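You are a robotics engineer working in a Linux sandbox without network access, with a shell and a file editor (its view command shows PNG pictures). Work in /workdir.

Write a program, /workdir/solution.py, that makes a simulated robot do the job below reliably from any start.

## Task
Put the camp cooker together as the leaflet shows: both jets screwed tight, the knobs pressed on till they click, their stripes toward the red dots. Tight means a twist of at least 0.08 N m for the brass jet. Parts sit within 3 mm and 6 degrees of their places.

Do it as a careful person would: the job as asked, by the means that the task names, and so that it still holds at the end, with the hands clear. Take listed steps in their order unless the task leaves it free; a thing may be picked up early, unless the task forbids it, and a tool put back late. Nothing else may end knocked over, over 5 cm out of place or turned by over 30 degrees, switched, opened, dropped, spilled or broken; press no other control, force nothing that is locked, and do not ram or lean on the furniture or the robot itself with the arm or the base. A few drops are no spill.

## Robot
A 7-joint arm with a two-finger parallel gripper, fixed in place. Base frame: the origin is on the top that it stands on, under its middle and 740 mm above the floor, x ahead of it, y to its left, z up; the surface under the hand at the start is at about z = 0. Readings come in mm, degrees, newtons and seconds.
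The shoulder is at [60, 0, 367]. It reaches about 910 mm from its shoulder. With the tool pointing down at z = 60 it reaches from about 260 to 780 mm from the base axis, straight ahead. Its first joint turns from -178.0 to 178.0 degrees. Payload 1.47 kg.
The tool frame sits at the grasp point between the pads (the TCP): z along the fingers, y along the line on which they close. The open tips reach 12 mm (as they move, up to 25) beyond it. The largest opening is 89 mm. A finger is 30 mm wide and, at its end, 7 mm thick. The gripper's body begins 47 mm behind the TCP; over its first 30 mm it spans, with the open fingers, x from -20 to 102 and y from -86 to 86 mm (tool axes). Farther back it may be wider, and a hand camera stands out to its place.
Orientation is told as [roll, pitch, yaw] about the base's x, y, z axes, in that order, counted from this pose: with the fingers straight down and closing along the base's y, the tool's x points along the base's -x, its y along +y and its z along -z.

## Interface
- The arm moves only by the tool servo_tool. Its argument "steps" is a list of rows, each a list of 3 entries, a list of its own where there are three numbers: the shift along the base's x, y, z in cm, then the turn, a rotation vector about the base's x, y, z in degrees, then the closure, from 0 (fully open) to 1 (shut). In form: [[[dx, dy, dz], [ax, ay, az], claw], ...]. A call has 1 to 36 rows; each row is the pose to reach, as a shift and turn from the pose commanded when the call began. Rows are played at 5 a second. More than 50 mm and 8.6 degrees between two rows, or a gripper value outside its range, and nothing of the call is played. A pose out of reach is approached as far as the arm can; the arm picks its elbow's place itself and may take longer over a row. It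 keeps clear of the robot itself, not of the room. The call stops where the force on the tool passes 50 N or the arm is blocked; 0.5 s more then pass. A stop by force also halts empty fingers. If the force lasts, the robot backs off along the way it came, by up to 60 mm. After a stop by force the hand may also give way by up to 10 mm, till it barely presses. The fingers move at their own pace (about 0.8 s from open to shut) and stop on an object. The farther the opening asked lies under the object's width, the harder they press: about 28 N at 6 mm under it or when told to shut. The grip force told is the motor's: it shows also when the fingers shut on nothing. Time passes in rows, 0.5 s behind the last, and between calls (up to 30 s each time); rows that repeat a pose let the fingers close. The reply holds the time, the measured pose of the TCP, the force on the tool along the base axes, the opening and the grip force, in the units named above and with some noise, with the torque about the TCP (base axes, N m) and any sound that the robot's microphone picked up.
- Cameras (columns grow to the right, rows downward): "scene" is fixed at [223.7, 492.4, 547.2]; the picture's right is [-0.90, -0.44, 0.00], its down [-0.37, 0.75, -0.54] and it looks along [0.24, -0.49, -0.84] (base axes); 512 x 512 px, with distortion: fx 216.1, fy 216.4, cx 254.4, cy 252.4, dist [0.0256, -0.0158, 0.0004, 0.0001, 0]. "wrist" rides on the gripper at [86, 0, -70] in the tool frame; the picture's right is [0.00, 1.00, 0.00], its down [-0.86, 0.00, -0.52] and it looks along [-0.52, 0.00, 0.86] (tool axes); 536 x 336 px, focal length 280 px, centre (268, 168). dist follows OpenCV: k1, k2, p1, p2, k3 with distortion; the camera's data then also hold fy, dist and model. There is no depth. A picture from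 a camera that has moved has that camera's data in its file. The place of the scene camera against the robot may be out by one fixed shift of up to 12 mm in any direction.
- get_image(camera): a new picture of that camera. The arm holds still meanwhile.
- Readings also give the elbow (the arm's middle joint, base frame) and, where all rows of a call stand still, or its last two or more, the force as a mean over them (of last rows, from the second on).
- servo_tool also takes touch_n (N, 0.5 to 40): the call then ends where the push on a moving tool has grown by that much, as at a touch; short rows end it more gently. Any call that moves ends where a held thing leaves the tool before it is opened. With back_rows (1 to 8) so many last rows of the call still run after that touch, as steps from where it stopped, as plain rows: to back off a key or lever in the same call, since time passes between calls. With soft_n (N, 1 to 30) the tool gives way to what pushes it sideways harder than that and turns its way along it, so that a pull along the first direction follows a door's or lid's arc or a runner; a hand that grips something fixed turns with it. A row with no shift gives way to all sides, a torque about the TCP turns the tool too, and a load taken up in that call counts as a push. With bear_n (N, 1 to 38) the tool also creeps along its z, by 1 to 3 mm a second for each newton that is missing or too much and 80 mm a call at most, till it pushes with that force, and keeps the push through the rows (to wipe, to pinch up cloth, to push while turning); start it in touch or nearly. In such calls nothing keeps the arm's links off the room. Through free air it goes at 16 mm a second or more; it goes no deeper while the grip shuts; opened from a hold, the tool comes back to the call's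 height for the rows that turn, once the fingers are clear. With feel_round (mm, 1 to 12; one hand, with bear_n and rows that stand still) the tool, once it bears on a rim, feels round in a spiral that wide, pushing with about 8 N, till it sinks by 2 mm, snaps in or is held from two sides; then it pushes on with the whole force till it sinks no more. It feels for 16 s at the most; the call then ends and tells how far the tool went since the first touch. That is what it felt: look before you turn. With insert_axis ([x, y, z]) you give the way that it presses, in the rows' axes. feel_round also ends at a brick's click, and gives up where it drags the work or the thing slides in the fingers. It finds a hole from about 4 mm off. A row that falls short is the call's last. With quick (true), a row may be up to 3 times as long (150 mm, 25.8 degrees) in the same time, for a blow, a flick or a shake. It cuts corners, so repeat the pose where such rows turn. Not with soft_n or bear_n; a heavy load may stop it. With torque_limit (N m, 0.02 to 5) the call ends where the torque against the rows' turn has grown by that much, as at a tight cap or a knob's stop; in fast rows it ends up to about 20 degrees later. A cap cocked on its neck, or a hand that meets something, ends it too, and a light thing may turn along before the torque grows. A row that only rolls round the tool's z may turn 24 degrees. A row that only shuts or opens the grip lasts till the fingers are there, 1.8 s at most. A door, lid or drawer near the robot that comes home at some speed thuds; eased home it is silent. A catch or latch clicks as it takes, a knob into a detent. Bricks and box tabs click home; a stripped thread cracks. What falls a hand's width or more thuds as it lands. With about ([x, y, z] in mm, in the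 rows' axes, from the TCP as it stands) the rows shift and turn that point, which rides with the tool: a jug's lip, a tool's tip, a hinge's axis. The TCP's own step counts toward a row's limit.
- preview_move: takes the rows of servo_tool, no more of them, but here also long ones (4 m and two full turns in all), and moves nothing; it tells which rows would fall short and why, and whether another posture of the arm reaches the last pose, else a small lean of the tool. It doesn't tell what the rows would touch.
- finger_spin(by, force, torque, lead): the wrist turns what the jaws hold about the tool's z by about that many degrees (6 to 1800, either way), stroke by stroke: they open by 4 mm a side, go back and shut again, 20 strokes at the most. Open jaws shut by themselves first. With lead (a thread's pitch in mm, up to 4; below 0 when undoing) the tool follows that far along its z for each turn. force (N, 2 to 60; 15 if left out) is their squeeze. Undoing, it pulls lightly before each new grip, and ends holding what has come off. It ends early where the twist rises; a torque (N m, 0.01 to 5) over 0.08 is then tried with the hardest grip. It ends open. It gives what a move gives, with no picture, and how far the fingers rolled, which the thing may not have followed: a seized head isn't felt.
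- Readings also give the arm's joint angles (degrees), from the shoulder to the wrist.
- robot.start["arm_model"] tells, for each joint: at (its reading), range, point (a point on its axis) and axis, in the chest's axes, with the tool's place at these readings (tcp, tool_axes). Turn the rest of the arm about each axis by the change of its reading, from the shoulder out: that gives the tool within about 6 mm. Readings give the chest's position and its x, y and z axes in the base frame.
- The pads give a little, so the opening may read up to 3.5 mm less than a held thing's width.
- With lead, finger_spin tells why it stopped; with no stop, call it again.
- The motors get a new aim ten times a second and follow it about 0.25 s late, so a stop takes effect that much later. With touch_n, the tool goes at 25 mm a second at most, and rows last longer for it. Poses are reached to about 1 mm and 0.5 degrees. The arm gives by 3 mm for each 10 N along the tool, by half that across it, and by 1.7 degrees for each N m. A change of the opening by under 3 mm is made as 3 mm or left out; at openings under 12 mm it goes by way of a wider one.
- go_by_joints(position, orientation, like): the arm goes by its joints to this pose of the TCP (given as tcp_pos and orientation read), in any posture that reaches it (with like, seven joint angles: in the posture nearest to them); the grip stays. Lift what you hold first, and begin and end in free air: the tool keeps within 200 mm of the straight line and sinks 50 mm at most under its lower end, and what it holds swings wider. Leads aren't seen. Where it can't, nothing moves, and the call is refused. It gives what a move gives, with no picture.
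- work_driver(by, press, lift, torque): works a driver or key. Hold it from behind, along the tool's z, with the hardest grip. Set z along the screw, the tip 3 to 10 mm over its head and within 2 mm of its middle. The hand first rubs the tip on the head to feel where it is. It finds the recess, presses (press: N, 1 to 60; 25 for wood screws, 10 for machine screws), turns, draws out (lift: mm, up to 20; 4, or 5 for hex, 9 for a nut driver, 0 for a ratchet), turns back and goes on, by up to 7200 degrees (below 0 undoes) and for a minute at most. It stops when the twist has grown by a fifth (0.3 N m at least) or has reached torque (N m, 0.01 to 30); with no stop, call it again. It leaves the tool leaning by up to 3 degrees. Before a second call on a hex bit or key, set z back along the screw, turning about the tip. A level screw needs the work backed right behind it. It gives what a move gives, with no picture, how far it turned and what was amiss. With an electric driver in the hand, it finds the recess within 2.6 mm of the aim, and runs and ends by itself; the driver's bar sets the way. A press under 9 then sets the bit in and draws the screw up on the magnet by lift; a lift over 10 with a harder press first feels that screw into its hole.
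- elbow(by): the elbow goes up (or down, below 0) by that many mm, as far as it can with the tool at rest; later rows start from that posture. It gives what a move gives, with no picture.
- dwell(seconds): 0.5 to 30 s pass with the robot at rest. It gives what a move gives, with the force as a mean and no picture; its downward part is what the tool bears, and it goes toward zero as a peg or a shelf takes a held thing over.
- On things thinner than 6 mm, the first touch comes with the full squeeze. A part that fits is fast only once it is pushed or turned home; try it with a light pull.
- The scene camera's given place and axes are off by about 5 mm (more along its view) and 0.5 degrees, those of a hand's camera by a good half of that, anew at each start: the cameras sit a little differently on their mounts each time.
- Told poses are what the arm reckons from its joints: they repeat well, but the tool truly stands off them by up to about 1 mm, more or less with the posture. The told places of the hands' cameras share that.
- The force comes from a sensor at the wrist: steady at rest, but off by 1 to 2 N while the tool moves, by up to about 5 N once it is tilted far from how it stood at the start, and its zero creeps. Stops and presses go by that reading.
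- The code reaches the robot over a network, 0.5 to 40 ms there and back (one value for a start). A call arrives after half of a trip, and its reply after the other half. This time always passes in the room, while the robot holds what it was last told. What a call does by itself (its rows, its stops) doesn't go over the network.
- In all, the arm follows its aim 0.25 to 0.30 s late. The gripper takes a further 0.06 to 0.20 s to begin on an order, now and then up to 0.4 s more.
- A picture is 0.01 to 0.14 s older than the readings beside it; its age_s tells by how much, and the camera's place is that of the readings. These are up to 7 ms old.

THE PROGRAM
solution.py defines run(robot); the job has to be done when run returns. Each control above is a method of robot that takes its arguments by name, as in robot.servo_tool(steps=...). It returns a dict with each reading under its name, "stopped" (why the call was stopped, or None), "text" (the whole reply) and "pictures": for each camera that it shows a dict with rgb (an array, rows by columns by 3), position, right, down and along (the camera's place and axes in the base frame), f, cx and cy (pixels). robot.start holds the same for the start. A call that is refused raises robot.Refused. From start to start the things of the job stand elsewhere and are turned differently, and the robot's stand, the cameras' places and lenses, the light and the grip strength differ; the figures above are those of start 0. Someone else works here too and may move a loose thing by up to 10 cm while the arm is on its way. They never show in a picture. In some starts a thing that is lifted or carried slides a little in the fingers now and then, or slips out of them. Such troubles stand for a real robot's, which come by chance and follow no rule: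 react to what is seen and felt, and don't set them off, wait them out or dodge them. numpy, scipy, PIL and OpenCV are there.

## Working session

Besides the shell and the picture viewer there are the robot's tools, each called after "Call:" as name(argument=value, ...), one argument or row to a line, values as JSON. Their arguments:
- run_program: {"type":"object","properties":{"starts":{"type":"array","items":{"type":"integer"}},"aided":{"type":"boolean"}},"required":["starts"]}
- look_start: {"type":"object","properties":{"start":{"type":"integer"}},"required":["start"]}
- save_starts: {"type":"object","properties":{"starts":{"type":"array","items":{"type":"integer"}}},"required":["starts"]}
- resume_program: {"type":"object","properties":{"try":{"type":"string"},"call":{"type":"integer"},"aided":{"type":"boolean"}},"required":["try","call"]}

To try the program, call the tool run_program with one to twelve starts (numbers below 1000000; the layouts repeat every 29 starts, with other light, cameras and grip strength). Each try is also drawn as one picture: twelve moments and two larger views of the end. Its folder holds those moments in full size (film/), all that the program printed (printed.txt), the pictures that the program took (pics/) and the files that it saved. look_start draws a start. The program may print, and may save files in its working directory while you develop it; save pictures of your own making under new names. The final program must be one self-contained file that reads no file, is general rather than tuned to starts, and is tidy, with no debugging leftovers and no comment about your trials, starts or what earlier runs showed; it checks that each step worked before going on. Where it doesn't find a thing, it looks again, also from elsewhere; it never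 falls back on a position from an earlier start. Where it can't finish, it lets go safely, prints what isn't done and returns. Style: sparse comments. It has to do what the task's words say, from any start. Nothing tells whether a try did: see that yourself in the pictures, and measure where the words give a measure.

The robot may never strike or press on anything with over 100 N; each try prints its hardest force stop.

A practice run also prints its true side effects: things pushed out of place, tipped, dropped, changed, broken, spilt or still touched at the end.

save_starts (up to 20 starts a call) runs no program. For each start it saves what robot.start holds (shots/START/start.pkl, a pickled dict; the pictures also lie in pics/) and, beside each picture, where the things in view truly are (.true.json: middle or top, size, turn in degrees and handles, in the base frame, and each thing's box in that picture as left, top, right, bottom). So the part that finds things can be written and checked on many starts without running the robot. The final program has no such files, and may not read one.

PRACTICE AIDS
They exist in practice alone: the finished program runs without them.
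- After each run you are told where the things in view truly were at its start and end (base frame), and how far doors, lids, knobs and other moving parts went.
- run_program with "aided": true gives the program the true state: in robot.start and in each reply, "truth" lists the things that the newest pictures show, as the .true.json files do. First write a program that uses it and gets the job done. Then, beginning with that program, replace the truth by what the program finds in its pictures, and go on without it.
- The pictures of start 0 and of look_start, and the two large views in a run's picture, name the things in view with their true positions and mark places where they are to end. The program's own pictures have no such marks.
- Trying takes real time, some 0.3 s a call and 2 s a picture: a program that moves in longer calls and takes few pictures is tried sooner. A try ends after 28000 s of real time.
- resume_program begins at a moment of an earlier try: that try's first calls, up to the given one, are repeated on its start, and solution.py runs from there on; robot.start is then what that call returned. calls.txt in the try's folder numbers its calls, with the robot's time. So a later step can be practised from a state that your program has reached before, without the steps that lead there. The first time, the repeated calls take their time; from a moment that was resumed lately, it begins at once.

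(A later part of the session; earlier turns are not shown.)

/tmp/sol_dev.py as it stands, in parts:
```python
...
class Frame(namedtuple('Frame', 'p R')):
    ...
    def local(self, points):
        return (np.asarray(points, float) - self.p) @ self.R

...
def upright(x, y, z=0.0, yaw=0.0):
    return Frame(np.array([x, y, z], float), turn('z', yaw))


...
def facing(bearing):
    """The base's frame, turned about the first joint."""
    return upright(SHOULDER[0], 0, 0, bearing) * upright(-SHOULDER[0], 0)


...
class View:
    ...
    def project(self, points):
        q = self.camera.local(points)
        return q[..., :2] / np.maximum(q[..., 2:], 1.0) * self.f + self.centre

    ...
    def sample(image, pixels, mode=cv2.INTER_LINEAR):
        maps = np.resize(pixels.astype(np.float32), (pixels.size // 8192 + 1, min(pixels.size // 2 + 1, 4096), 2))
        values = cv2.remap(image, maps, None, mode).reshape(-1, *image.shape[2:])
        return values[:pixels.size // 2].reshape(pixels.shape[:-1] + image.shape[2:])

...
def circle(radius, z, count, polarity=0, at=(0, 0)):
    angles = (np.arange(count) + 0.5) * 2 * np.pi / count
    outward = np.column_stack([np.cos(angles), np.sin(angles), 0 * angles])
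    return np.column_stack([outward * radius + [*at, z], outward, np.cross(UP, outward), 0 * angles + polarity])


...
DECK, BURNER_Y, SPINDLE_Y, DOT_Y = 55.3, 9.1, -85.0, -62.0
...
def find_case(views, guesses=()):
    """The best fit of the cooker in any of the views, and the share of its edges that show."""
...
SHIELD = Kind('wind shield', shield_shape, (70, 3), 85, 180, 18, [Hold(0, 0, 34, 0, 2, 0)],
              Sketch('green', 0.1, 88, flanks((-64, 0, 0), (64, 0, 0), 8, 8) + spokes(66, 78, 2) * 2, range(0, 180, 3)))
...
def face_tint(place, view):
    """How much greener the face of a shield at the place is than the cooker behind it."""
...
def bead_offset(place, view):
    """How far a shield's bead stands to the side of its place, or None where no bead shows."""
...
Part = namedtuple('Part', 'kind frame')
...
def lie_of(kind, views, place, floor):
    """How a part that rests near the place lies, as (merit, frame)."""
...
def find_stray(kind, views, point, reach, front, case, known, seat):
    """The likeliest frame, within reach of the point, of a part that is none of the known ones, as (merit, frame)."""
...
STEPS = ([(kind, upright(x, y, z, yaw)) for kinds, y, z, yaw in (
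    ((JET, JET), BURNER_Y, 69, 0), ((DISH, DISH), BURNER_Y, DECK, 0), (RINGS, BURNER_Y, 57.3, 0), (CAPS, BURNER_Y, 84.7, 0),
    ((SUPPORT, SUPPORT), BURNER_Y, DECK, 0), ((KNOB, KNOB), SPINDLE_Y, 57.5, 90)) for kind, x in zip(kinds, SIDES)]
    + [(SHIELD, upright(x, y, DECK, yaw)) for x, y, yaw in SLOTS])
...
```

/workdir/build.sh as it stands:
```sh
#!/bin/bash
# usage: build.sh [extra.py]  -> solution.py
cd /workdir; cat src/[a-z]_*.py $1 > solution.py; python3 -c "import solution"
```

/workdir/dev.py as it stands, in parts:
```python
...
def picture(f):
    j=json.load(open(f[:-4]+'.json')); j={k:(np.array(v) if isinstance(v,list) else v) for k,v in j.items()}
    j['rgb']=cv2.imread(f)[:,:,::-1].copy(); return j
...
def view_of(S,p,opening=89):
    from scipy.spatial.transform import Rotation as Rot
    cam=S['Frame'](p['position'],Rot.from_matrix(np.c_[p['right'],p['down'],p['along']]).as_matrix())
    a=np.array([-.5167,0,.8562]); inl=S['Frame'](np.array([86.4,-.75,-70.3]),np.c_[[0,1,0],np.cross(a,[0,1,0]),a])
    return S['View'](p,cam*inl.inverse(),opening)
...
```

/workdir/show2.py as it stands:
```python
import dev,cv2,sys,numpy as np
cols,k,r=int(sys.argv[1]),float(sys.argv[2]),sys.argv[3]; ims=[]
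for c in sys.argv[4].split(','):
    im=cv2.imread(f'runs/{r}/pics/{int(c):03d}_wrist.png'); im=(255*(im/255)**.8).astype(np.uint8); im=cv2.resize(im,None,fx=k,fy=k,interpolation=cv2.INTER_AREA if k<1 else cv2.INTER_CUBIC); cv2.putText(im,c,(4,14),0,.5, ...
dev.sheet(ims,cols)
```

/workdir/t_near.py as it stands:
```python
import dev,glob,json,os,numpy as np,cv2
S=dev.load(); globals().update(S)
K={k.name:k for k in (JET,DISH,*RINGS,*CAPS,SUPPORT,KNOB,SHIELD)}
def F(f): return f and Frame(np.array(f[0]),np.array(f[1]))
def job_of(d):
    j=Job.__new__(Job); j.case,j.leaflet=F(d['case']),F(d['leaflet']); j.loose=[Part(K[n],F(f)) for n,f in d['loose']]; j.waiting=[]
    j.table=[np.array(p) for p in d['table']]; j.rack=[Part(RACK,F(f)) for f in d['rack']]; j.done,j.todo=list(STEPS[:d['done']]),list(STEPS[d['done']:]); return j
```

Call:
resume_program(
  try="099_start139",
  call=103,
  aided=true,
)

```text
start 139: the program ran to its end; ended at 1171 s after 470 calls; force stops 0; side effects: none; picture: runs/101_start139/film.png
truly, at the start (base frame, mm): cooker case middle [317.0, 93.0, 39.0], turned -89.0 degrees; drip dish middle [152.0, 572.0, 7.0], turned -15.0 degrees; large burner ring middle [383.0, -308.0, 17.0], turned 139.0 degrees; large burner cap middle [184.0, -275.0, 8.0], turned 80.0 degrees; pan support middle [116.0, 354.0, 31.0], turned 163.0 degrees; drip dish middle [502.0, -185.0, 7.0], turned 151.0 degrees; small burner ring middle [374.0, -132.0, 17.0], turned 1.0 degrees; small burner cap middle [264.0, -403.0, 8.0], turned 89.0 degrees; pan support middle [546.0, -346.0, 31.0], turned -12.0 degrees; wind shield middle [250.0, 424.0, 49.0], turned -124.0 degrees; wind shield middle [285.0, 401.0, 49.0], turned -124.0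 degrees; wind shield middle [320.0, 377.0, 49.0], turned -124.0 degrees; wind shield middle [355.0, 354.0, 49.0], turned -124.0 degrees; brass jet middle [21.0, -204.0, 7.0], turned -170.0 degrees; gas knob middle [291.0, -205.0, 13.0], turned 35.0 degrees; brass jet middle [261.0, -115.0, 7.0], turned -165.0 degrees
truly, at the end (base frame, mm): cooker case middle [316.0, 93.0, 39.0], turned -89.0 degrees; drip dish middle [329.0, 20.0, 62.0], turned -103.0 degrees; large burner ring middle [326.0, 180.0, 74.0], turned -150.0 degrees; large burner cap middle [326.0, 180.0, 93.0], turned -179.0 degrees; pan support middle [325.0, 180.0, 86.0], turned 91.0 degrees; drip dish middle [326.0, 180.0, 62.0], turned -168.0 degrees; small burner ring middle [329.0, 19.0, 74.0], turned 62.0 degrees; small burner cap middle [329.0, 20.0, 93.0], turned 151.0 degrees; pan support middle [329.0, 21.0, 86.0], turned 1.0 degrees; wind shield middle [407.0, 178.0, 98.0], turned -89.0 degrees; wind shield middle [410.0, 26.0, 98.0], turned -89.0 degrees; wind shield middle [327.0, -59.0, 98.0], turned -179.0 degrees; wind shield middle [319.0, 258.0, 98.0], turned -179.0 degrees; gas knob middle [231.0, 178.0, 70.0], turned -88.0 degrees; gas knob middle [235.0, 18.0, 70.0], turned -89.0 degrees; cooker leaflet middle [553.0, 225.0, 133.0], turned -89.0 degrees
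tilts [0, 2, 2, 2]
VERDICT all right
[51 #14 339s] SURVEY 15 of 15 [318.8  99.8   0. ] -88.6 [ 0.9 -1.  -0.1 -0.4 -0.1  0.2  0.1 -0.   0.1] [456. 2
[51 #14 339s] BRASS JET [  32.5 -144.4] cost 43 lean 30 detour r149 b-100 t10 r362 b-52 t0
[303 #54 849s] GAS KNOB [517.8 -38.8] cost 17 lean 6 detour r459 b-4 t-98 r450 b-19 t-90
END 1170.6 todo []
```

```bash
cd /workdir; cp -r src src_bak9; ./build.sh; grep -c "_log\|truth" solution.py; wc -l solution.py
```

```text
0
2006 solution.py
```

Call:
run_program(
  starts=[141,142,143,144,145,146,147,148,149,150],
)

```text
start 141: the program ran to its end; ended at 1081 s after 527 calls; force stops 0; side effects: none; picture: runs/102_start141/film.png
truly, at the start (base frame, mm): cooker case middle [297.0, 61.0, 39.0], turned -84.0 degrees; drip dish middle [200.0, 557.0, 7.0], turned -117.0 degrees; large burner ring middle [375.0, -387.0, 17.0], turned 83.0 degrees; large burner cap middle [74.0, -204.0, 8.0], turned -159.0 degrees; pan support middle [195.0, 373.0, 31.0], turned -34.0 degrees; drip dish middle [552.0, -217.0, 7.0], turned -13.0 degrees; small burner ring middle [367.0, -176.0, 17.0], turned -118.0 degrees; small burner cap middle [209.0, -290.0, 8.0], turned 19.0 degrees; pan support middle [547.0, -354.0, 31.0], turned 171.0 degrees; wind shield middle [383.0, 417.0, 49.0], turned -65.0 degrees; wind shield middle [421.0, 436.0, 49.0], turned -65.0 degrees; wind shield middle [459.0, 454.0, 49.0], turned -65.0 degrees; wind shield middle [497.0, 472.0, 49.0], turned -65.0 degrees; brass jet middle [460.0, -41.0, 7.0], turned 132.0 degrees; gas knob middle [220.0, -174.0, 13.0], turned 7.0 degrees; brass jet middle [428.0, -169.0, 7.0], turned 152.0 degrees
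truly, at the end (base frame, mm): cooker case middle [296.0, 61.0, 39.0], turned -84.0 degrees; drip dish middle [300.0, 149.0, 62.0], turned -171.0 degrees; large burner ring middle [299.0, 148.0, 74.0], turned 169.0 degrees; large burner cap middle [299.0, 148.0, 93.0], turned -33.0 degrees; pan support middle [299.0, 149.0, 86.0], turned -84.0 degrees; drip dish middle [315.0, -11.0, 62.0], turned 13.0 degrees; small burner ring middle [316.0, -11.0, 74.0], turned -93.0 degrees; small burner cap middle [316.0, -11.0, 93.0], turned 75.0 degrees; pan support middle [315.0, -11.0, 86.0], turned -174.0 degrees; wind shield middle [287.0, 227.0, 98.0], turned -174.0 degrees; wind shield middle [383.0, 153.0, 98.0], turned -84.0 degrees; wind shield middle [398.0, 3.0, 98.0], turned 96.0 degrees; wind shield middle [319.0, -91.0, 98.0], turned -174.0 degrees; gas knob middle [222.0, -20.0, 70.0], turned -84.0 degrees; gas knob middle [206.0, 139.0, 70.0], turned -84.0 degrees; cooker leaflet middle [628.0, 119.0, 133.0], turned -87.0 degrees

start 142: the program ran to its end; ended at 1091 s after 511 calls; force stops 0; side effects: none; picture: runs/102_start142/film.png
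truly, at the start (base frame, mm): cooker case middle [305.0, 35.0, 39.0], turned -92.0 degrees; drip dish middle [79.0, 433.0, 7.0], turned 100.0 degrees; large burner ring middle [599.0, -296.0, 17.0], turned -106.0 degrees; large burner cap middle [173.0, -252.0, 8.0], turned -113.0 degrees; pan support middle [116.0, 288.0, 31.0], turned 173.0 degrees; drip dish middle [459.0, -207.0, 7.0], turned -91.0 degrees; small burner ring middle [286.0, -322.0, 17.0], turned 61.0 degrees; small burner cap middle [200.0, -339.0, 8.0], turned -11.0 degrees; pan support middle [442.0, -398.0, 31.0], turned 2.0 degrees; wind shield middle [387.0, 388.0, 49.0], turned -107.0 degrees; wind shield middle [427.0, 375.0, 49.0], turned -107.0 degrees; wind shield middle [468.0, 363.0, 49.0], turned -107.0 degrees; wind shield middle [508.0, 350.0, 49.0], turned -107.0 degrees; brass jet middle [260.0, -184.0, 7.0], turned -126.0 degrees; gas knob middle [205.0, -423.0, 13.0], turned -52.0 degrees; brass jet middle [436.0, -304.0, 7.0], turned -56.0 degrees
truly, at the end (base frame, mm): cooker case middle [305.0, 35.0, 39.0], turned -92.0 degrees; drip dish middle [319.0, 121.0, 62.0], turned 28.0 degrees; large burner ring middle [319.0, 121.0, 74.0], turned 9.0 degrees; large burner cap middle [320.0, 122.0, 93.0], turned -15.0 degrees; pan support middle [319.0, 121.0, 86.0], turned 88.0 degrees; drip dish middle [315.0, -39.0, 62.0], turned -73.0 degrees; small burner ring middle [315.0, -39.0, 74.0], turned 99.0 degrees; small burner cap middle [314.0, -39.0, 93.0], turned 48.0 degrees; pan support middle [315.0, -38.0, 86.0], turned 88.0 degrees; wind shield middle [318.0, 201.0, 98.0], turned 178.0 degrees; wind shield middle [402.0, 115.0, 98.0], turned -92.0 degrees; wind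 shield middle [398.0, -37.0, 98.0], turned 88.0 degrees; wind shield middle [309.0, -121.0, 98.0], turned 178.0 degrees; gas knob middle [226.0, 124.0, 70.0], turned -92.0 degrees; gas knob middle [220.0, -36.0, 70.0], turned -92.0 degrees; cooker leaflet middle [633.0, 7.0, 133.0], turned -94.0 degrees
Trying again: the large burner ring was not gripped

start 143: the program ran to its end; ended at 1052 s after 512 calls; force stops 0; side effects: none; picture: runs/102_start143/film.png
truly, at the start (base frame, mm): cooker case middle [350.0, 156.0, 39.0], turned -97.0 degrees; drip dish middle [104.0, 613.0, 7.0], turned 5.0 degrees; large burner ring middle [376.0, -326.0, 17.0], turned -159.0 degrees; large burner cap middle [124.0, -206.0, 8.0], turned -99.0 degrees; pan support middle [143.0, 287.0, 31.0], turned 179.0 degrees; drip dish middle [433.0, -133.0, 7.0], turned -91.0 degrees; small burner ring middle [316.0, -205.0, 17.0], turned -87.0 degrees; small burner cap middle [195.0, -92.0, 8.0], turned -117.0 degrees; pan support middle [544.0, -278.0, 31.0], turned -28.0 degrees; wind shield middle [295.0, 467.0, 49.0], turned -101.0 degrees; wind shield middle [336.0, 459.0, 49.0], turned -101.0 degrees; wind shield middle [377.0, 451.0, 49.0], turned -101.0 degrees; wind shield middle [419.0, 444.0, 49.0], turned -101.0 degrees; brass jet middle [261.0, -248.0, 7.0], turned -74.0 degrees; gas knob middle [578.0, -131.0, 13.0], turned -40.0 degrees; brass jet middle [303.0, -264.0, 7.0], turned 68.0 degrees
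truly, at the end (base frame, mm): cooker case middle [350.0, 156.0, 39.0], turned -97.0 degrees; drip dish middle [373.0, 241.0, 62.0], turned -72.0 degrees; large burner ring middle [373.0, 241.0, 74.0], turned -76.0 degrees; large burner cap middle [373.0, 241.0, 93.0], turned 4.0 degrees; pan support middle [353.0, 82.0, 86.0], turned 83.0 degrees; drip dish middle [353.0, 82.0, 62.0], turned -59.0 degrees; small burner ring middle [353.0, 83.0, 74.0], turned -34.0 degrees; small burner cap middle [353.0, 83.0, 93.0], turned -75.0 degrees; pan support middle [373.0, 240.0, 86.0], turned -7.0 degrees; wind shield middle [379.0, 321.0, 98.0], turned 173.0 degrees; wind shield middle [453.0, 227.0, 98.0], turned -97.0 degrees; wind shield middle [434.0, 76.0, 98.0], turned -97.0 degrees; wind shield middle [338.0, 3.0, 98.0], turned 173.0 degrees; gas knob middle [259.0, 94.0, 70.0], turned -97.0 degrees; gas knob middle [279.0, 253.0, 70.0], turned -96.0 degrees; cooker leaflet middle [645.0, 154.0, 133.0], turned -89.0 degrees

start 144: the program ran to its end; ended at 1078 s after 532 calls; force stops 0; side effects: none; picture: runs/102_start144/film.png
truly, at the start (base frame, mm): cooker case middle [291.0, 99.0, 39.0], turned -91.0 degrees; drip dish middle [133.0, 493.0, 7.0], turned 88.0 degrees; large burner ring middle [175.0, -157.0, 17.0], turned -145.0 degrees; large burner cap middle [248.0, -371.0, 8.0], turned 151.0 degrees; pan support middle [77.0, 326.0, 31.0], turned -112.0 degrees; drip dish middle [397.0, -178.0, 7.0], turned -158.0 degrees; small burner ring middle [356.0, -386.0, 17.0], turned -162.0 degrees; small burner cap middle [72.0, -181.0, 8.0], turned -174.0 degrees; pan support middle [462.0, -316.0, 31.0], turned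 27.0 degrees; wind shield middle [359.0, 472.0, 49.0], turned -128.0 degrees; wind shield middle [392.0, 446.0, 49.0], turned -128.0 degrees; wind shield middle [425.0, 420.0, 49.0], turned -128.0 degrees; wind shield middle [458.0, 394.0, 49.0], turned -128.0 degrees; brass jet middle [292.0, -275.0, 7.0], turned -41.0 degrees; gas knob middle [146.0, -280.0, 13.0], turned 123.0 degrees; brass jet middle [374.0, -297.0, 7.0], turned 37.0 degrees
truly, at the end (base frame, mm): cooker case middle [290.0, 99.0, 39.0], turned -91.0 degrees; drip dish middle [304.0, 185.0, 62.0], turned 17.0 degrees; large burner ring middle [304.0, 185.0, 74.0], turned -55.0 degrees; large burner cap middle [304.0, 186.0, 93.0], turned -110.0 degrees; pan support middle [304.0, 186.0, 86.0], turned 179.0 degrees; drip dish middle [302.0, 26.0, 62.0], turned -129.0 degrees; small burner ring middle [302.0, 27.0, 74.0], turned -103.0 degrees; small burner cap middle [302.0, 26.0, 93.0], turned -74.0 degrees; pan support middle [301.0, 26.0, 86.0], turned 89.0 degrees; wind shield middle [297.0, -54.0, 98.0], turned 179.0 degrees; wind shield middle [383.0, 29.0, 98.0], turned -91.0 degrees; wind shield middle [301.0, 265.0, 98.0], turned 179.0 degrees; wind shield middle [387.0, 180.0, 98.0], turned -91.0 degrees; gas knob middle [208.0, 27.0, 70.0], turned -91.0 degrees; gas knob middle [210.0, 187.0, 70.0], turned -91.0 degrees; cooker leaflet middle [578.0, 106.0, 133.0], turned -92.0 degrees

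start 145: the program ran to its end; ended at 1068 s after 526 calls; force stops 0; side effects: none; picture: runs/102_start145/film.png
truly, at the start (base frame, mm): cooker case middle [272.0, 111.0, 39.0], turned -98.0 degrees; drip dish middle [69.0, 416.0, 7.0], turned -103.0 degrees; large burner ring middle [509.0, -414.0, 17.0], turned 88.0 degrees; large burner cap middle [179.0, -181.0, 8.0], turned -58.0 degrees; pan support middle [220.0, 365.0, 31.0], turned -90.0 degrees; drip dish middle [446.0, -167.0, 7.0], turned -93.0 degrees; small burner ring middle [342.0, -170.0, 17.0], turned -148.0 degrees; small burner cap middle [138.0, -302.0, 8.0], turned -93.0 degrees; pan support middle [463.0, -285.0, 31.0], turned 87.0 degrees; wind shield middle [400.0, 400.0, 49.0], turned -80.0 degrees; wind shield middle [442.0, 407.0, 49.0], turned -80.0 degrees; wind shield middle [483.0, 414.0, 49.0], turned -80.0 degrees; wind shield middle [524.0, 421.0, 49.0], turned -80.0 degrees; gas knob middle [264.0, -158.0, 13.0], turned -134.0 degrees; gas knob middle [448.0, 61.0, 13.0], turned 176.0 degrees; cooker leaflet middle [655.0, 72.0, 133.0], turned -85.0 degrees
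truly, at the end (base frame, mm): cooker case middle [271.0, 111.0, 39.0], turned -98.0 degrees; drip dish middle [272.0, 36.0, 62.0], turned 169.0 degrees; large burner ring middle [296.0, 195.0, 74.0], turned 169.0 degrees; large burner cap middle [296.0, 195.0, 93.0], turned 43.0 degrees; pan support middle [297.0, 196.0, 86.0], turned -98.0 degrees; drip dish middle [296.0, 195.0, 62.0], turned 0.0 degrees; small burner ring middle [273.0, 37.0, 74.0], turned -107.0 degrees; small burner cap middle [272.0, 37.0, 93.0], turned -2.0 degrees; pan support middle [272.0, 37.0, 86.0], turned 82.0 degrees; wind shield middle [377.0, 179.0, 98.0], turned -98.0 degrees; wind shield middle [354.0, 29.0, 98.0], turned -98.0 degrees; wind shield middle [256.0, -41.0, 98.0], turned 172.0 degrees; wind shield middle [303.0, 275.0, 98.0], turned 172.0 degrees; gas knob middle [203.0, 209.0, 70.0], turned -98.0 degrees; gas knob middle [179.0, 51.0, 70.0], turned -98.0 degrees; cooker leaflet middle [655.0, 72.0, 133.0], turned -85.0 degrees

start 146: the program ran to its end; ended at 1012 s after 491 calls; force stops 0; side effects: none; picture: runs/102_start146/film.png
truly, at the start (base frame, mm): cooker case middle [351.0, 59.0, 39.0], turned -107.0 degrees; drip dish middle [312.0, 543.0, 7.0], turned 102.0 degrees; large burner ring middle [315.0, -477.0, 17.0], turned -54.0 degrees; large burner cap middle [165.0, -400.0, 8.0], turned -10.0 degrees; pan support middle [62.0, 320.0, 31.0], turned -16.0 degrees; drip dish middle [435.0, -272.0, 7.0], turned -112.0 degrees; small burner ring middle [247.0, -222.0, 17.0], turned 168.0 degrees; small burner cap middle [254.0, -380.0, 8.0], turned 148.0 degrees; pan support middle [450.0, -444.0, 31.0], turned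 154.0 degrees; wind shield middle [244.0, 368.0, 49.0], turned -94.0 degrees; wind shield middle [286.0, 365.0, 49.0], turned -94.0 degrees; wind shield middle [328.0, 362.0, 49.0], turned -94.0 degrees; wind shield middle [370.0, 359.0, 49.0], turned -94.0 degrees; gas knob middle [540.0, -293.0, 13.0], turned 34.0 degrees; shield rack middle [306.0, 364.0, 13.0], turned -94.0 degrees
truly, at the end (base frame, mm): cooker case middle [350.0, 59.0, 39.0], turned -107.0 degrees; drip dish middle [388.0, 139.0, 62.0], turned 38.0 degrees; large burner ring middle [388.0, 139.0, 74.0], turned 29.0 degrees; large burner cap middle [387.0, 139.0, 93.0], turned 93.0 degrees; pan support middle [388.0, 139.0, 86.0], turned -107.0 degrees; drip dish middle [340.0, -14.0, 62.0], turned -79.0 degrees; small burner ring middle [340.0, -14.0, 74.0], turned -149.0 degrees; small burner cap middle [341.0, -13.0, 93.0], turned -159.0 degrees; pan support middle [341.0, -14.0, 86.0], turned 163.0 degrees; wind shield middle [406.0, 216.0, 98.0], turned 163.0 degrees; wind shield middle [464.0, 112.0, 98.0], turned -107.0 degrees; wind shield middle [420.0, -34.0, 98.0], turned -107.0 degrees; wind shield middle [314.0, -89.0, 98.0], turned 163.0 degrees; gas knob middle [297.0, 166.0, 70.0], turned -107.0 degrees; gas knob middle [251.0, 13.0, 70.0], turned -107.0 degrees; cooker leaflet middle [641.0, 10.0, 133.0], turned -89.0 degrees

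start 147: the program ran to its end; ended at 1035 s after 479 calls; force stops 0; side effects: none; picture: runs/102_start147/film.png
truly, at the start (base frame, mm): cooker case middle [282.0, 26.0, 39.0], turned -95.0 degrees; drip dish middle [253.0, 495.0, 7.0], turned -72.0 degrees; large burner ring middle [72.0, -192.0, 17.0], turned -31.0 degrees; large burner cap middle [244.0, -416.0, 8.0], turned 52.0 degrees; pan support middle [156.0, 308.0, 31.0], turned 157.0 degrees; drip dish middle [428.0, -238.0, 7.0], turned -77.0 degrees; small burner ring middle [337.0, -281.0, 17.0], turned -89.0 degrees; small burner cap middle [170.0, -241.0, 8.0], turned 169.0 degrees; pan support middle [478.0, -408.0, 31.0], turned -92.0 degrees; wind shield middle [394.0, 342.0, 49.0], turned -87.0 degrees; wind shield middle [436.0, 344.0, 49.0], turned -87.0 degrees; wind shield middle [478.0, 346.0, 49.0], turned -87.0 degrees; wind shield middle [520.0, 348.0, 49.0], turned -87.0 degrees; brass jet middle [346.0, -191.0, 7.0], turned -21.0 degrees; gas knob middle [467.0, -121.0, 13.0], turned -47.0 degrees; brass jet middle [489.0, -326.0, 7.0], turned 168.0 degrees
truly, at the end (base frame, mm): cooker case middle [282.0, 26.0, 39.0], turned -94.0 degrees; drip dish middle [287.0, -47.0, 62.0], turned -148.0 degrees; large burner ring middle [301.0, 112.0, 74.0], turned 84.0 degrees; large burner cap middle [301.0, 112.0, 93.0], turned 147.0 degrees; pan support middle [301.0, 112.0, 86.0], turned 86.0 degrees; drip dish middle [301.0, 112.0, 62.0], turned -32.0 degrees; small burner ring middle [289.0, -47.0, 74.0], turned -53.0 degrees; small burner cap middle [288.0, -48.0, 93.0], turned -136.0 degrees; pan support middle [287.0, -47.0, 86.0], turned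 -95.0 degrees; wind shield middle [302.0, 194.0, 98.0], turned 176.0 degrees; wind shield middle [278.0, -127.0, 98.0], turned 176.0 degrees; wind shield middle [372.0, -51.0, 98.0], turned 86.0 degrees; wind shield middle [383.0, 101.0, 98.0], turned -94.0 degrees; gas knob middle [207.0, 119.0, 70.0], turned -94.0 degrees; gas knob middle [194.0, -40.0, 70.0], turned -94.0 degrees; cooker leaflet middle [662.0, 14.0, 133.0], turned -96.0 degrees

start 148: the program ran to its end; ended at 1078 s after 529 calls; force stops 0; side effects: none; picture: runs/102_start148/film.png
truly, at the start (base frame, mm): cooker case middle [377.0, 146.0, 39.0], turned -97.0 degrees; drip dish middle [277.0, 563.0, 7.0], turned -166.0 degrees; large burner ring middle [397.0, -220.0, 17.0], turned -149.0 degrees; large burner cap middle [230.0, -324.0, 8.0], turned -14.0 degrees; pan support middle [70.0, 367.0, 31.0], turned 130.0 degrees; drip dish middle [593.0, -209.0, 7.0], turned 106.0 degrees; small burner ring middle [217.0, -209.0, 17.0], turned 101.0 degrees; small burner cap middle [278.0, -125.0, 8.0], turned -67.0 degrees; pan support middle [460.0, -360.0, 31.0], turned 35.0 degrees; wind shield middle [370.0, 492.0, 49.0], turned -88.0 degrees; wind shield middle [412.0, 493.0, 49.0], turned -88.0 degrees; wind shield middle [454.0, 495.0, 49.0], turned -88.0 degrees; wind shield middle [496.0, 496.0, 49.0], turned -88.0 degrees; gas knob middle [416.0, -83.0, 13.0], turned 5.0 degrees; brass jet middle [371.0, -120.0, 7.0], turned -3.0 degrees; gas knob middle [91.0, -189.0, 13.0], turned -70.0 degrees
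truly, at the end (base frame, mm): cooker case middle [377.0, 146.0, 39.0], turned -97.0 degrees; drip dish middle [380.0, 72.0, 62.0], turned 126.0 degrees; large burner ring middle [399.0, 230.0, 74.0], turned -86.0 degrees; large burner cap middle [399.0, 230.0, 93.0], turned 78.0 degrees; pan support middle [379.0, 72.0, 86.0], turned -7.0 degrees; drip dish middle [399.0, 231.0, 62.0], turned 139.0 degrees; small burner ring middle [380.0, 72.0, 74.0], turned 164.0 degrees; small burner cap middle [379.0, 72.0, 93.0], turned -24.0 degrees; pan support middle [399.0, 231.0, 86.0], turned 83.0 degrees; wind shield middle [462.0, 67.0, 98.0], turned -97.0 degrees; wind shield middle [366.0, -9.0, 98.0], turned 173.0 degrees; wind shield middle [478.0, 217.0, 98.0], turned -97.0 degrees; wind shield middle [404.0, 311.0, 98.0], turned 174.0 degrees; gas knob middle [305.0, 242.0, 70.0], turned -96.0 degrees; gas knob middle [286.0, 83.0, 70.0], turned -97.0 degrees; cooker leaflet middle [650.0, 112.0, 133.0], turned -96.0 degrees

start 149: the program ran to its end; ended at 1100 s after 517 calls; force stops 0; side effects: none; picture: runs/102_start149/film.png
truly, at the start (base frame, mm): cooker case middle [282.0, 174.0, 39.0], turned -101.0 degrees; drip dish middle [77.0, 551.0, 7.0], turned -175.0 degrees; large burner ring middle [437.0, -289.0, 17.0], turned -109.0 degrees; large burner cap middle [324.0, -318.0, 8.0], turned -120.0 degrees; pan support middle [210.0, 455.0, 31.0], turned -58.0 degrees; drip dish middle [463.0, -97.0, 7.0], turned -82.0 degrees; small burner ring middle [308.0, -142.0, 17.0], turned -98.0 degrees; small burner cap middle [621.0, -93.0, 8.0], turned -82.0 degrees; pan support middle [581.0, -261.0, 31.0], turned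 -139.0 degrees; wind shield middle [364.0, 471.0, 49.0], turned -88.0 degrees; wind shield middle [406.0, 472.0, 49.0], turned -88.0 degrees; wind shield middle [448.0, 473.0, 49.0], turned -88.0 degrees; wind shield middle [490.0, 474.0, 49.0], turned -88.0 degrees; brass jet middle [467.0, 120.0, 7.0], turned -27.0 degrees; gas knob middle [221.0, -55.0, 13.0], turned 162.0 degrees; brass jet middle [479.0, 30.0, 7.0], turned -156.0 degrees
truly, at the end (base frame, mm): cooker case middle [282.0, 173.0, 39.0], turned -101.0 degrees; drip dish middle [279.0, 100.0, 62.0], turned 105.0 degrees; large burner ring middle [310.0, 257.0, 74.0], turned -19.0 degrees; large burner cap middle [311.0, 257.0, 93.0], turned -20.0 degrees; pan support middle [280.0, 99.0, 86.0], turned -101.0 degrees; drip dish middle [310.0, 257.0, 62.0], turned -2.0 degrees; small burner ring middle [279.0, 99.0, 74.0], turned -48.0 degrees; small burner cap middle [280.0, 99.0, 93.0], turned 48.0 degrees; pan support middle [310.0, 257.0, 86.0], turned -11.0 degrees; wind shield middle [322.0, 336.0, 98.0], turned 169.0 degrees; wind shield middle [390.0, 236.0, 98.0], turned -101.0 degrees; wind shield middle [360.0, 88.0, 98.0], turned -101.0 degrees; wind shield middle [261.0, 22.0, 98.0], turned 169.0 degrees; gas knob middle [188.0, 117.0, 70.0], turned -101.0 degrees; gas knob middle [218.0, 275.0, 70.0], turned -101.0 degrees
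Trying again: the shields are not where they were

start 150: the program ran to its end; ended at 1474 s after 673 calls; force stops 0; side effects: none; picture: runs/102_start150/film.png
truly, at the start (base frame, mm): cooker case middle [277.0, 30.0, 39.0], turned -86.0 degrees; drip dish middle [176.0, 494.0, 7.0], turned 35.0 degrees; large burner ring middle [176.0, -433.0, 17.0], turned 87.0 degrees; large burner cap middle [522.0, -309.0, 8.0], turned -93.0 degrees; pan support middle [95.0, 298.0, 31.0], turned 49.0 degrees; drip dish middle [473.0, -113.0, 7.0], turned -86.0 degrees; small burner ring middle [342.0, -461.0, 17.0], turned -40.0 degrees; small burner cap middle [236.0, -268.0, 8.0], turned 124.0 degrees; pan support middle [424.0, -335.0, 31.0], turned -80.0 degrees; wind shield middle [344.0, 358.0, 49.0], turned -107.0 degrees; wind shield middle [384.0, 345.0, 49.0], turned -107.0 degrees; wind shield middle [424.0, 333.0, 49.0], turned -107.0 degrees; wind shield middle [464.0, 320.0, 49.0], turned -107.0 degrees; brass jet middle [359.0, -185.0, 7.0], turned -76.0 degrees; gas knob middle [536.0, -386.0, 13.0], turned 122.0 degrees; brass jet middle [51.0, -283.0, 7.0], turned -147.0 degrees
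truly, at the end (base frame, mm): cooker case middle [277.0, 30.0, 39.0], turned -86.0 degrees; drip dish middle [294.0, -41.0, 62.0], turned -40.0 degrees; large burner ring middle [282.0, 118.0, 74.0], turned -179.0 degrees; large burner cap middle [281.0, 118.0, 93.0], turned -48.0 degrees; pan support middle [282.0, 118.0, 86.0], turned 5.0 degrees; drip dish middle [283.0, 118.0, 62.0], turned -53.0 degrees; small burner ring middle [294.0, -41.0, 74.0], turned 15.0 degrees; small burner cap middle [294.0, -41.0, 93.0], turned 179.0 degrees; pan support middle [295.0, -41.0, 86.0], turned 4.0 degrees; wind shield middle [364.0, 121.0, 98.0], turned -85.0 degrees; wind shield middle [377.0, -31.0, 98.0], turned 94.0 degrees; wind shield middle [298.0, -122.0, 98.0], turned -176.0 degrees; gas knob middle [188.0, 111.0, 70.0], turned -85.0 degrees; gas knob middle [201.0, -49.0, 70.0], turned -86.0 degrees; cooker leaflet middle [661.0, 37.0, 133.0], turned -97.0 degrees
Trying again: the wind shield does not seem to sit in its place
```

View /workdir/runs/102_start150/film.png

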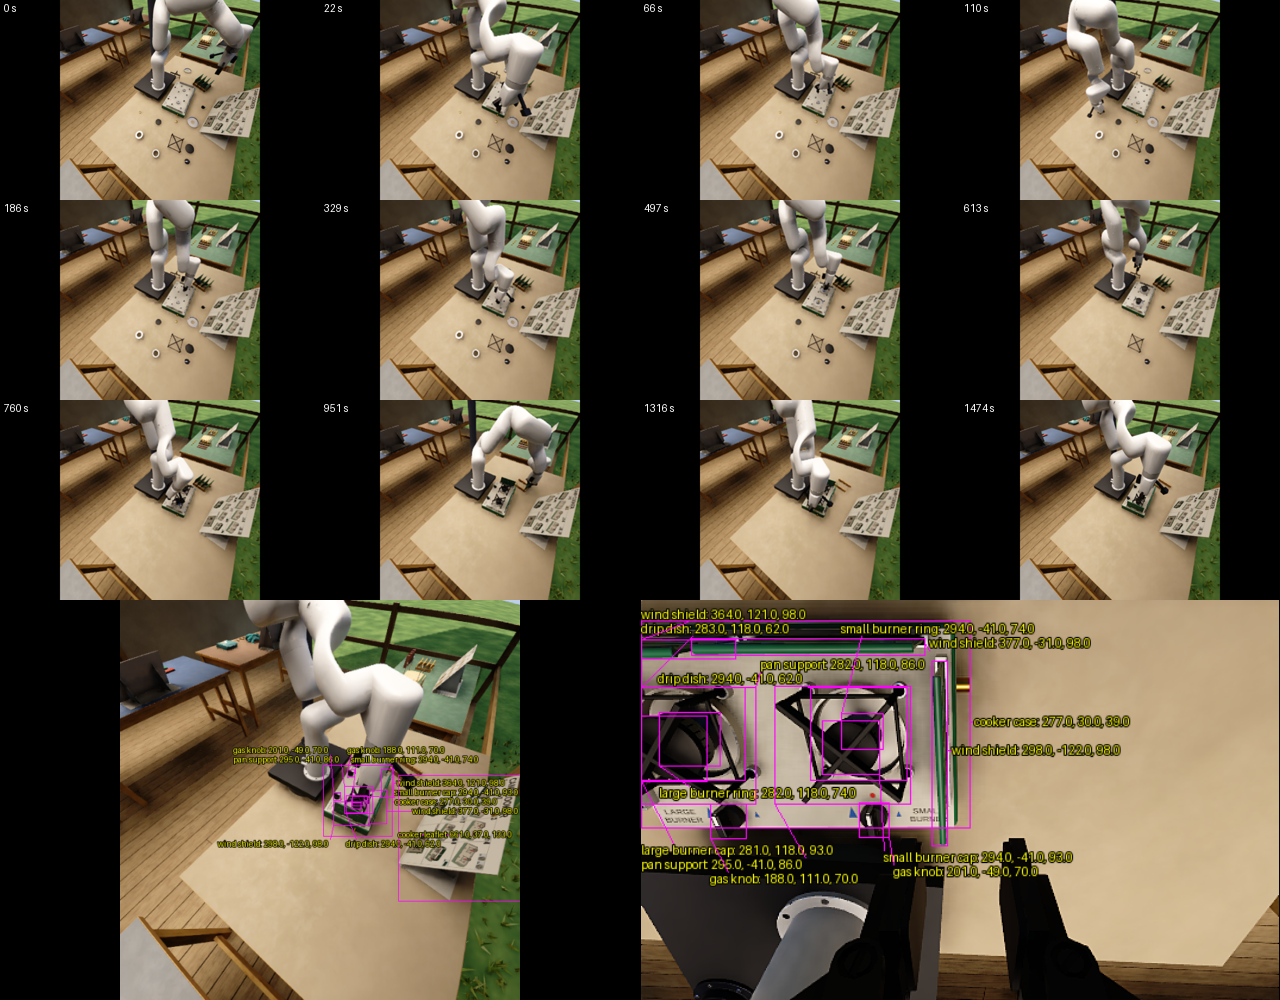

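```bash
cd /workdir; ls runs/102_start150/pics | grep wrist.png | tail -52 | cut -d_ -f1 | tr '\n' ' '
```

```text
436 444 448 458 461 467 474 484 489 498 505 519 526 531 535 542 547 550 553 556 559 562 565 568 571 574 578 583 587 594 609 614 618 623 628 633 635 642 655 660 664 669 671 676 678 686 694 697 700 706 714 720 
```

```bash
cd /workdir && python3 show2.py 4 0.72 102_start150 489,498,505,519,526,535,583,614,618,635,660,678,686,694,697,700,706,714,720,474
```

```text
(no output)
```

View /workdir/v/a.png

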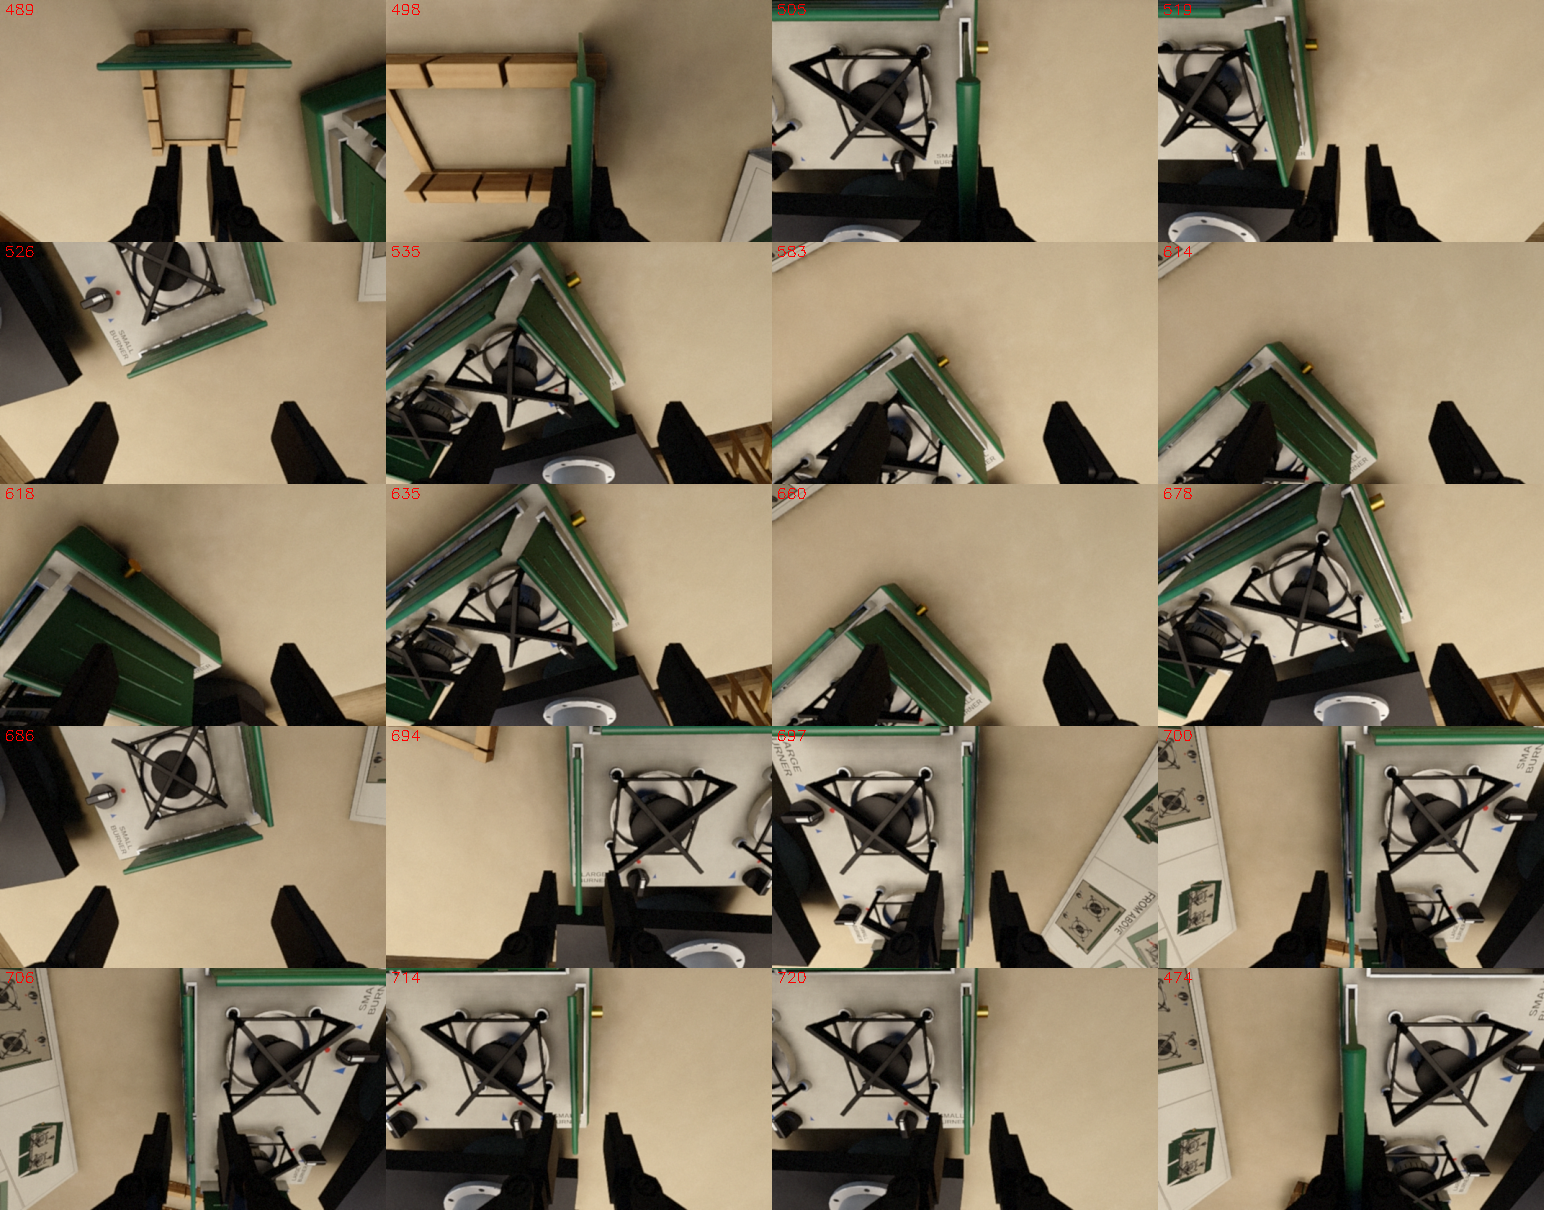

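```bash
cd /workdir && grep -h FACE runs/0[7-9]*/log.txt runs/101*/log.txt | awk '{print $5}' | sort -n | awk '{a[NR]=$1} END{for(i=1;i<=14;i++) printf "%s ",a[i]; print "n",NR,"median",a[int(NR/2)]}'; ./py <<'E'
from t_near import *
V={n:dev.view_of(S,dev.picture(f'runs/102_start150/pics/{n}_wrist.png'),w) for n,w in ((505,2),(519,15),(526,89),(531,89),(535,89),(542,89),(694,28),(720,28))}
case,m=find_case([V[720]],[upright(280,37,0,-86)]); print(case.p,case.yaw,m)
print('left bead',bead_offset(case*STEPS[12][1],V[694]))
place=case*STEPS[15][1]; v=V[519]; print(face_tint(place,v),place.local(v.camera.p))
behind=-45*np.sign(place.local(v.camera.p)[1]); im=np.clip(v.rgb[:,:,::-1],0,255).astype(np.uint8).copy()
for y,z in ((0,44),(behind,30),(behind*1.5,30),(behind*2,30)):
    P=place.place([(x,y,z) for x in range(-50,51,4)]); c=np.log(v.sample(v.rgb,v.project(P))+20); print(y,z,(c[:,1]-c[:,0])[::2])
    for u in v.project(P): cv2.circle(im,tuple(u.astype(int).tolist()),1,(0,0,255),-1)
cv2.imwrite('v/a.png',cv2.resize(im,None,fx=1.5,fy=1.5))
views=[V[n] for n in (526,531,535,542)]; known=[Part(k,case*s) for k,s in STEPS[:15]]
m,f=find_stray(SHIELD,views,place.p,210,facing(0),case,known,place); print(m,f and (place.local(f.p),f.tilt))
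m,f=lie_of(SHIELD,views,place.p,DECK); print(m,place.local(f.p),f.tilt,[k.frame.local(f.p) for k in known[12:]])
E
```

```text
-0.27 0.25 0.26 0.27 0.27 0.28 0.28 0.28 0.29 0.30 0.30 0.31 0.33 0.34 n 138 median 0.51
[280.39  37.52   2.  ] -85.55150671089095 0.3391812865497076
left bead 0.5
0.06400895 [ 86.11 -64.09 220.4 ]
0 44 [-0.01 -0.02 -0.   -0.03 -0.04 -0.01 -0.01 -0.   -0.02  0.    0.03  0.05  0.05]
45.0 30 [-0.07 -0.07 -0.07 -0.08 -0.07 -0.07 -0.08 -0.09 -0.08 -0.06 -0.06 -0.07 -0.06]
67.5 30 [-0.06 -0.01 -0.06  0.04 -0.08 -0.09 -0.1  -0.08 -0.01 -0.02 -0.08 -0.08 -0.11]
90.0 30 [-0.06 -0.07 -0.08 -0.07  0.02 -0.02  0.01 -0.09 -0.05 -0.07 -0.09 -0.13 -0.07]
1.3495146052042641 (array([-12.96, -21.57,   3.57]), np.float64(14.951918361142484))
1.3495146052042641 [-12.96 -21.57   3.57] 14.951918361142484 [array([ -12.96, -341.37,    3.57]), array([257.37, -98.86,   3.57]), array([105.57, -98.86,   3.57])]
```

View /workdir/v/a.png

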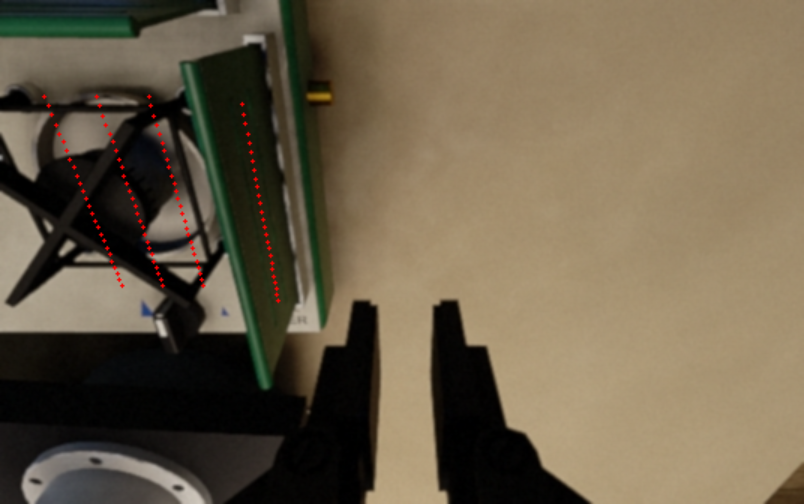

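```bash
cd /workdir && cat build.sh && wc -l src/*.py solution.py && grep -n "face_tint\|def looks_seated\|def bead_offset" src/*.py
```

```text
#!/bin/bash
# usage: build.sh [extra.py]  -> solution.py
cd /workdir; cat src/[a-z]_*.py $1 > solution.py; python3 -c "import solution"
   258 src/a_arm.py
   157 src/b_view.py
    95 src/c_shapes.py
    61 src/d_case.py
   120 src/e_parts.py
   124 src/f_find.py
   152 src/f_stray.py
   198 src/g_room.py
   140 src/g_stray.py
   701 src/h_job.py
  2006 solution.py
  4012 total
src/f_find.py:74:def face_tint(place, view):
src/f_find.py:83:def bead_offset(place, view):
src/h_job.py:434:    def looks_seated(self, kind, place):
src/h_job.py:437:            return face_tint(place, self.look_from(shifted(self.arm.pose, 65 * outward))) > 0.1
```

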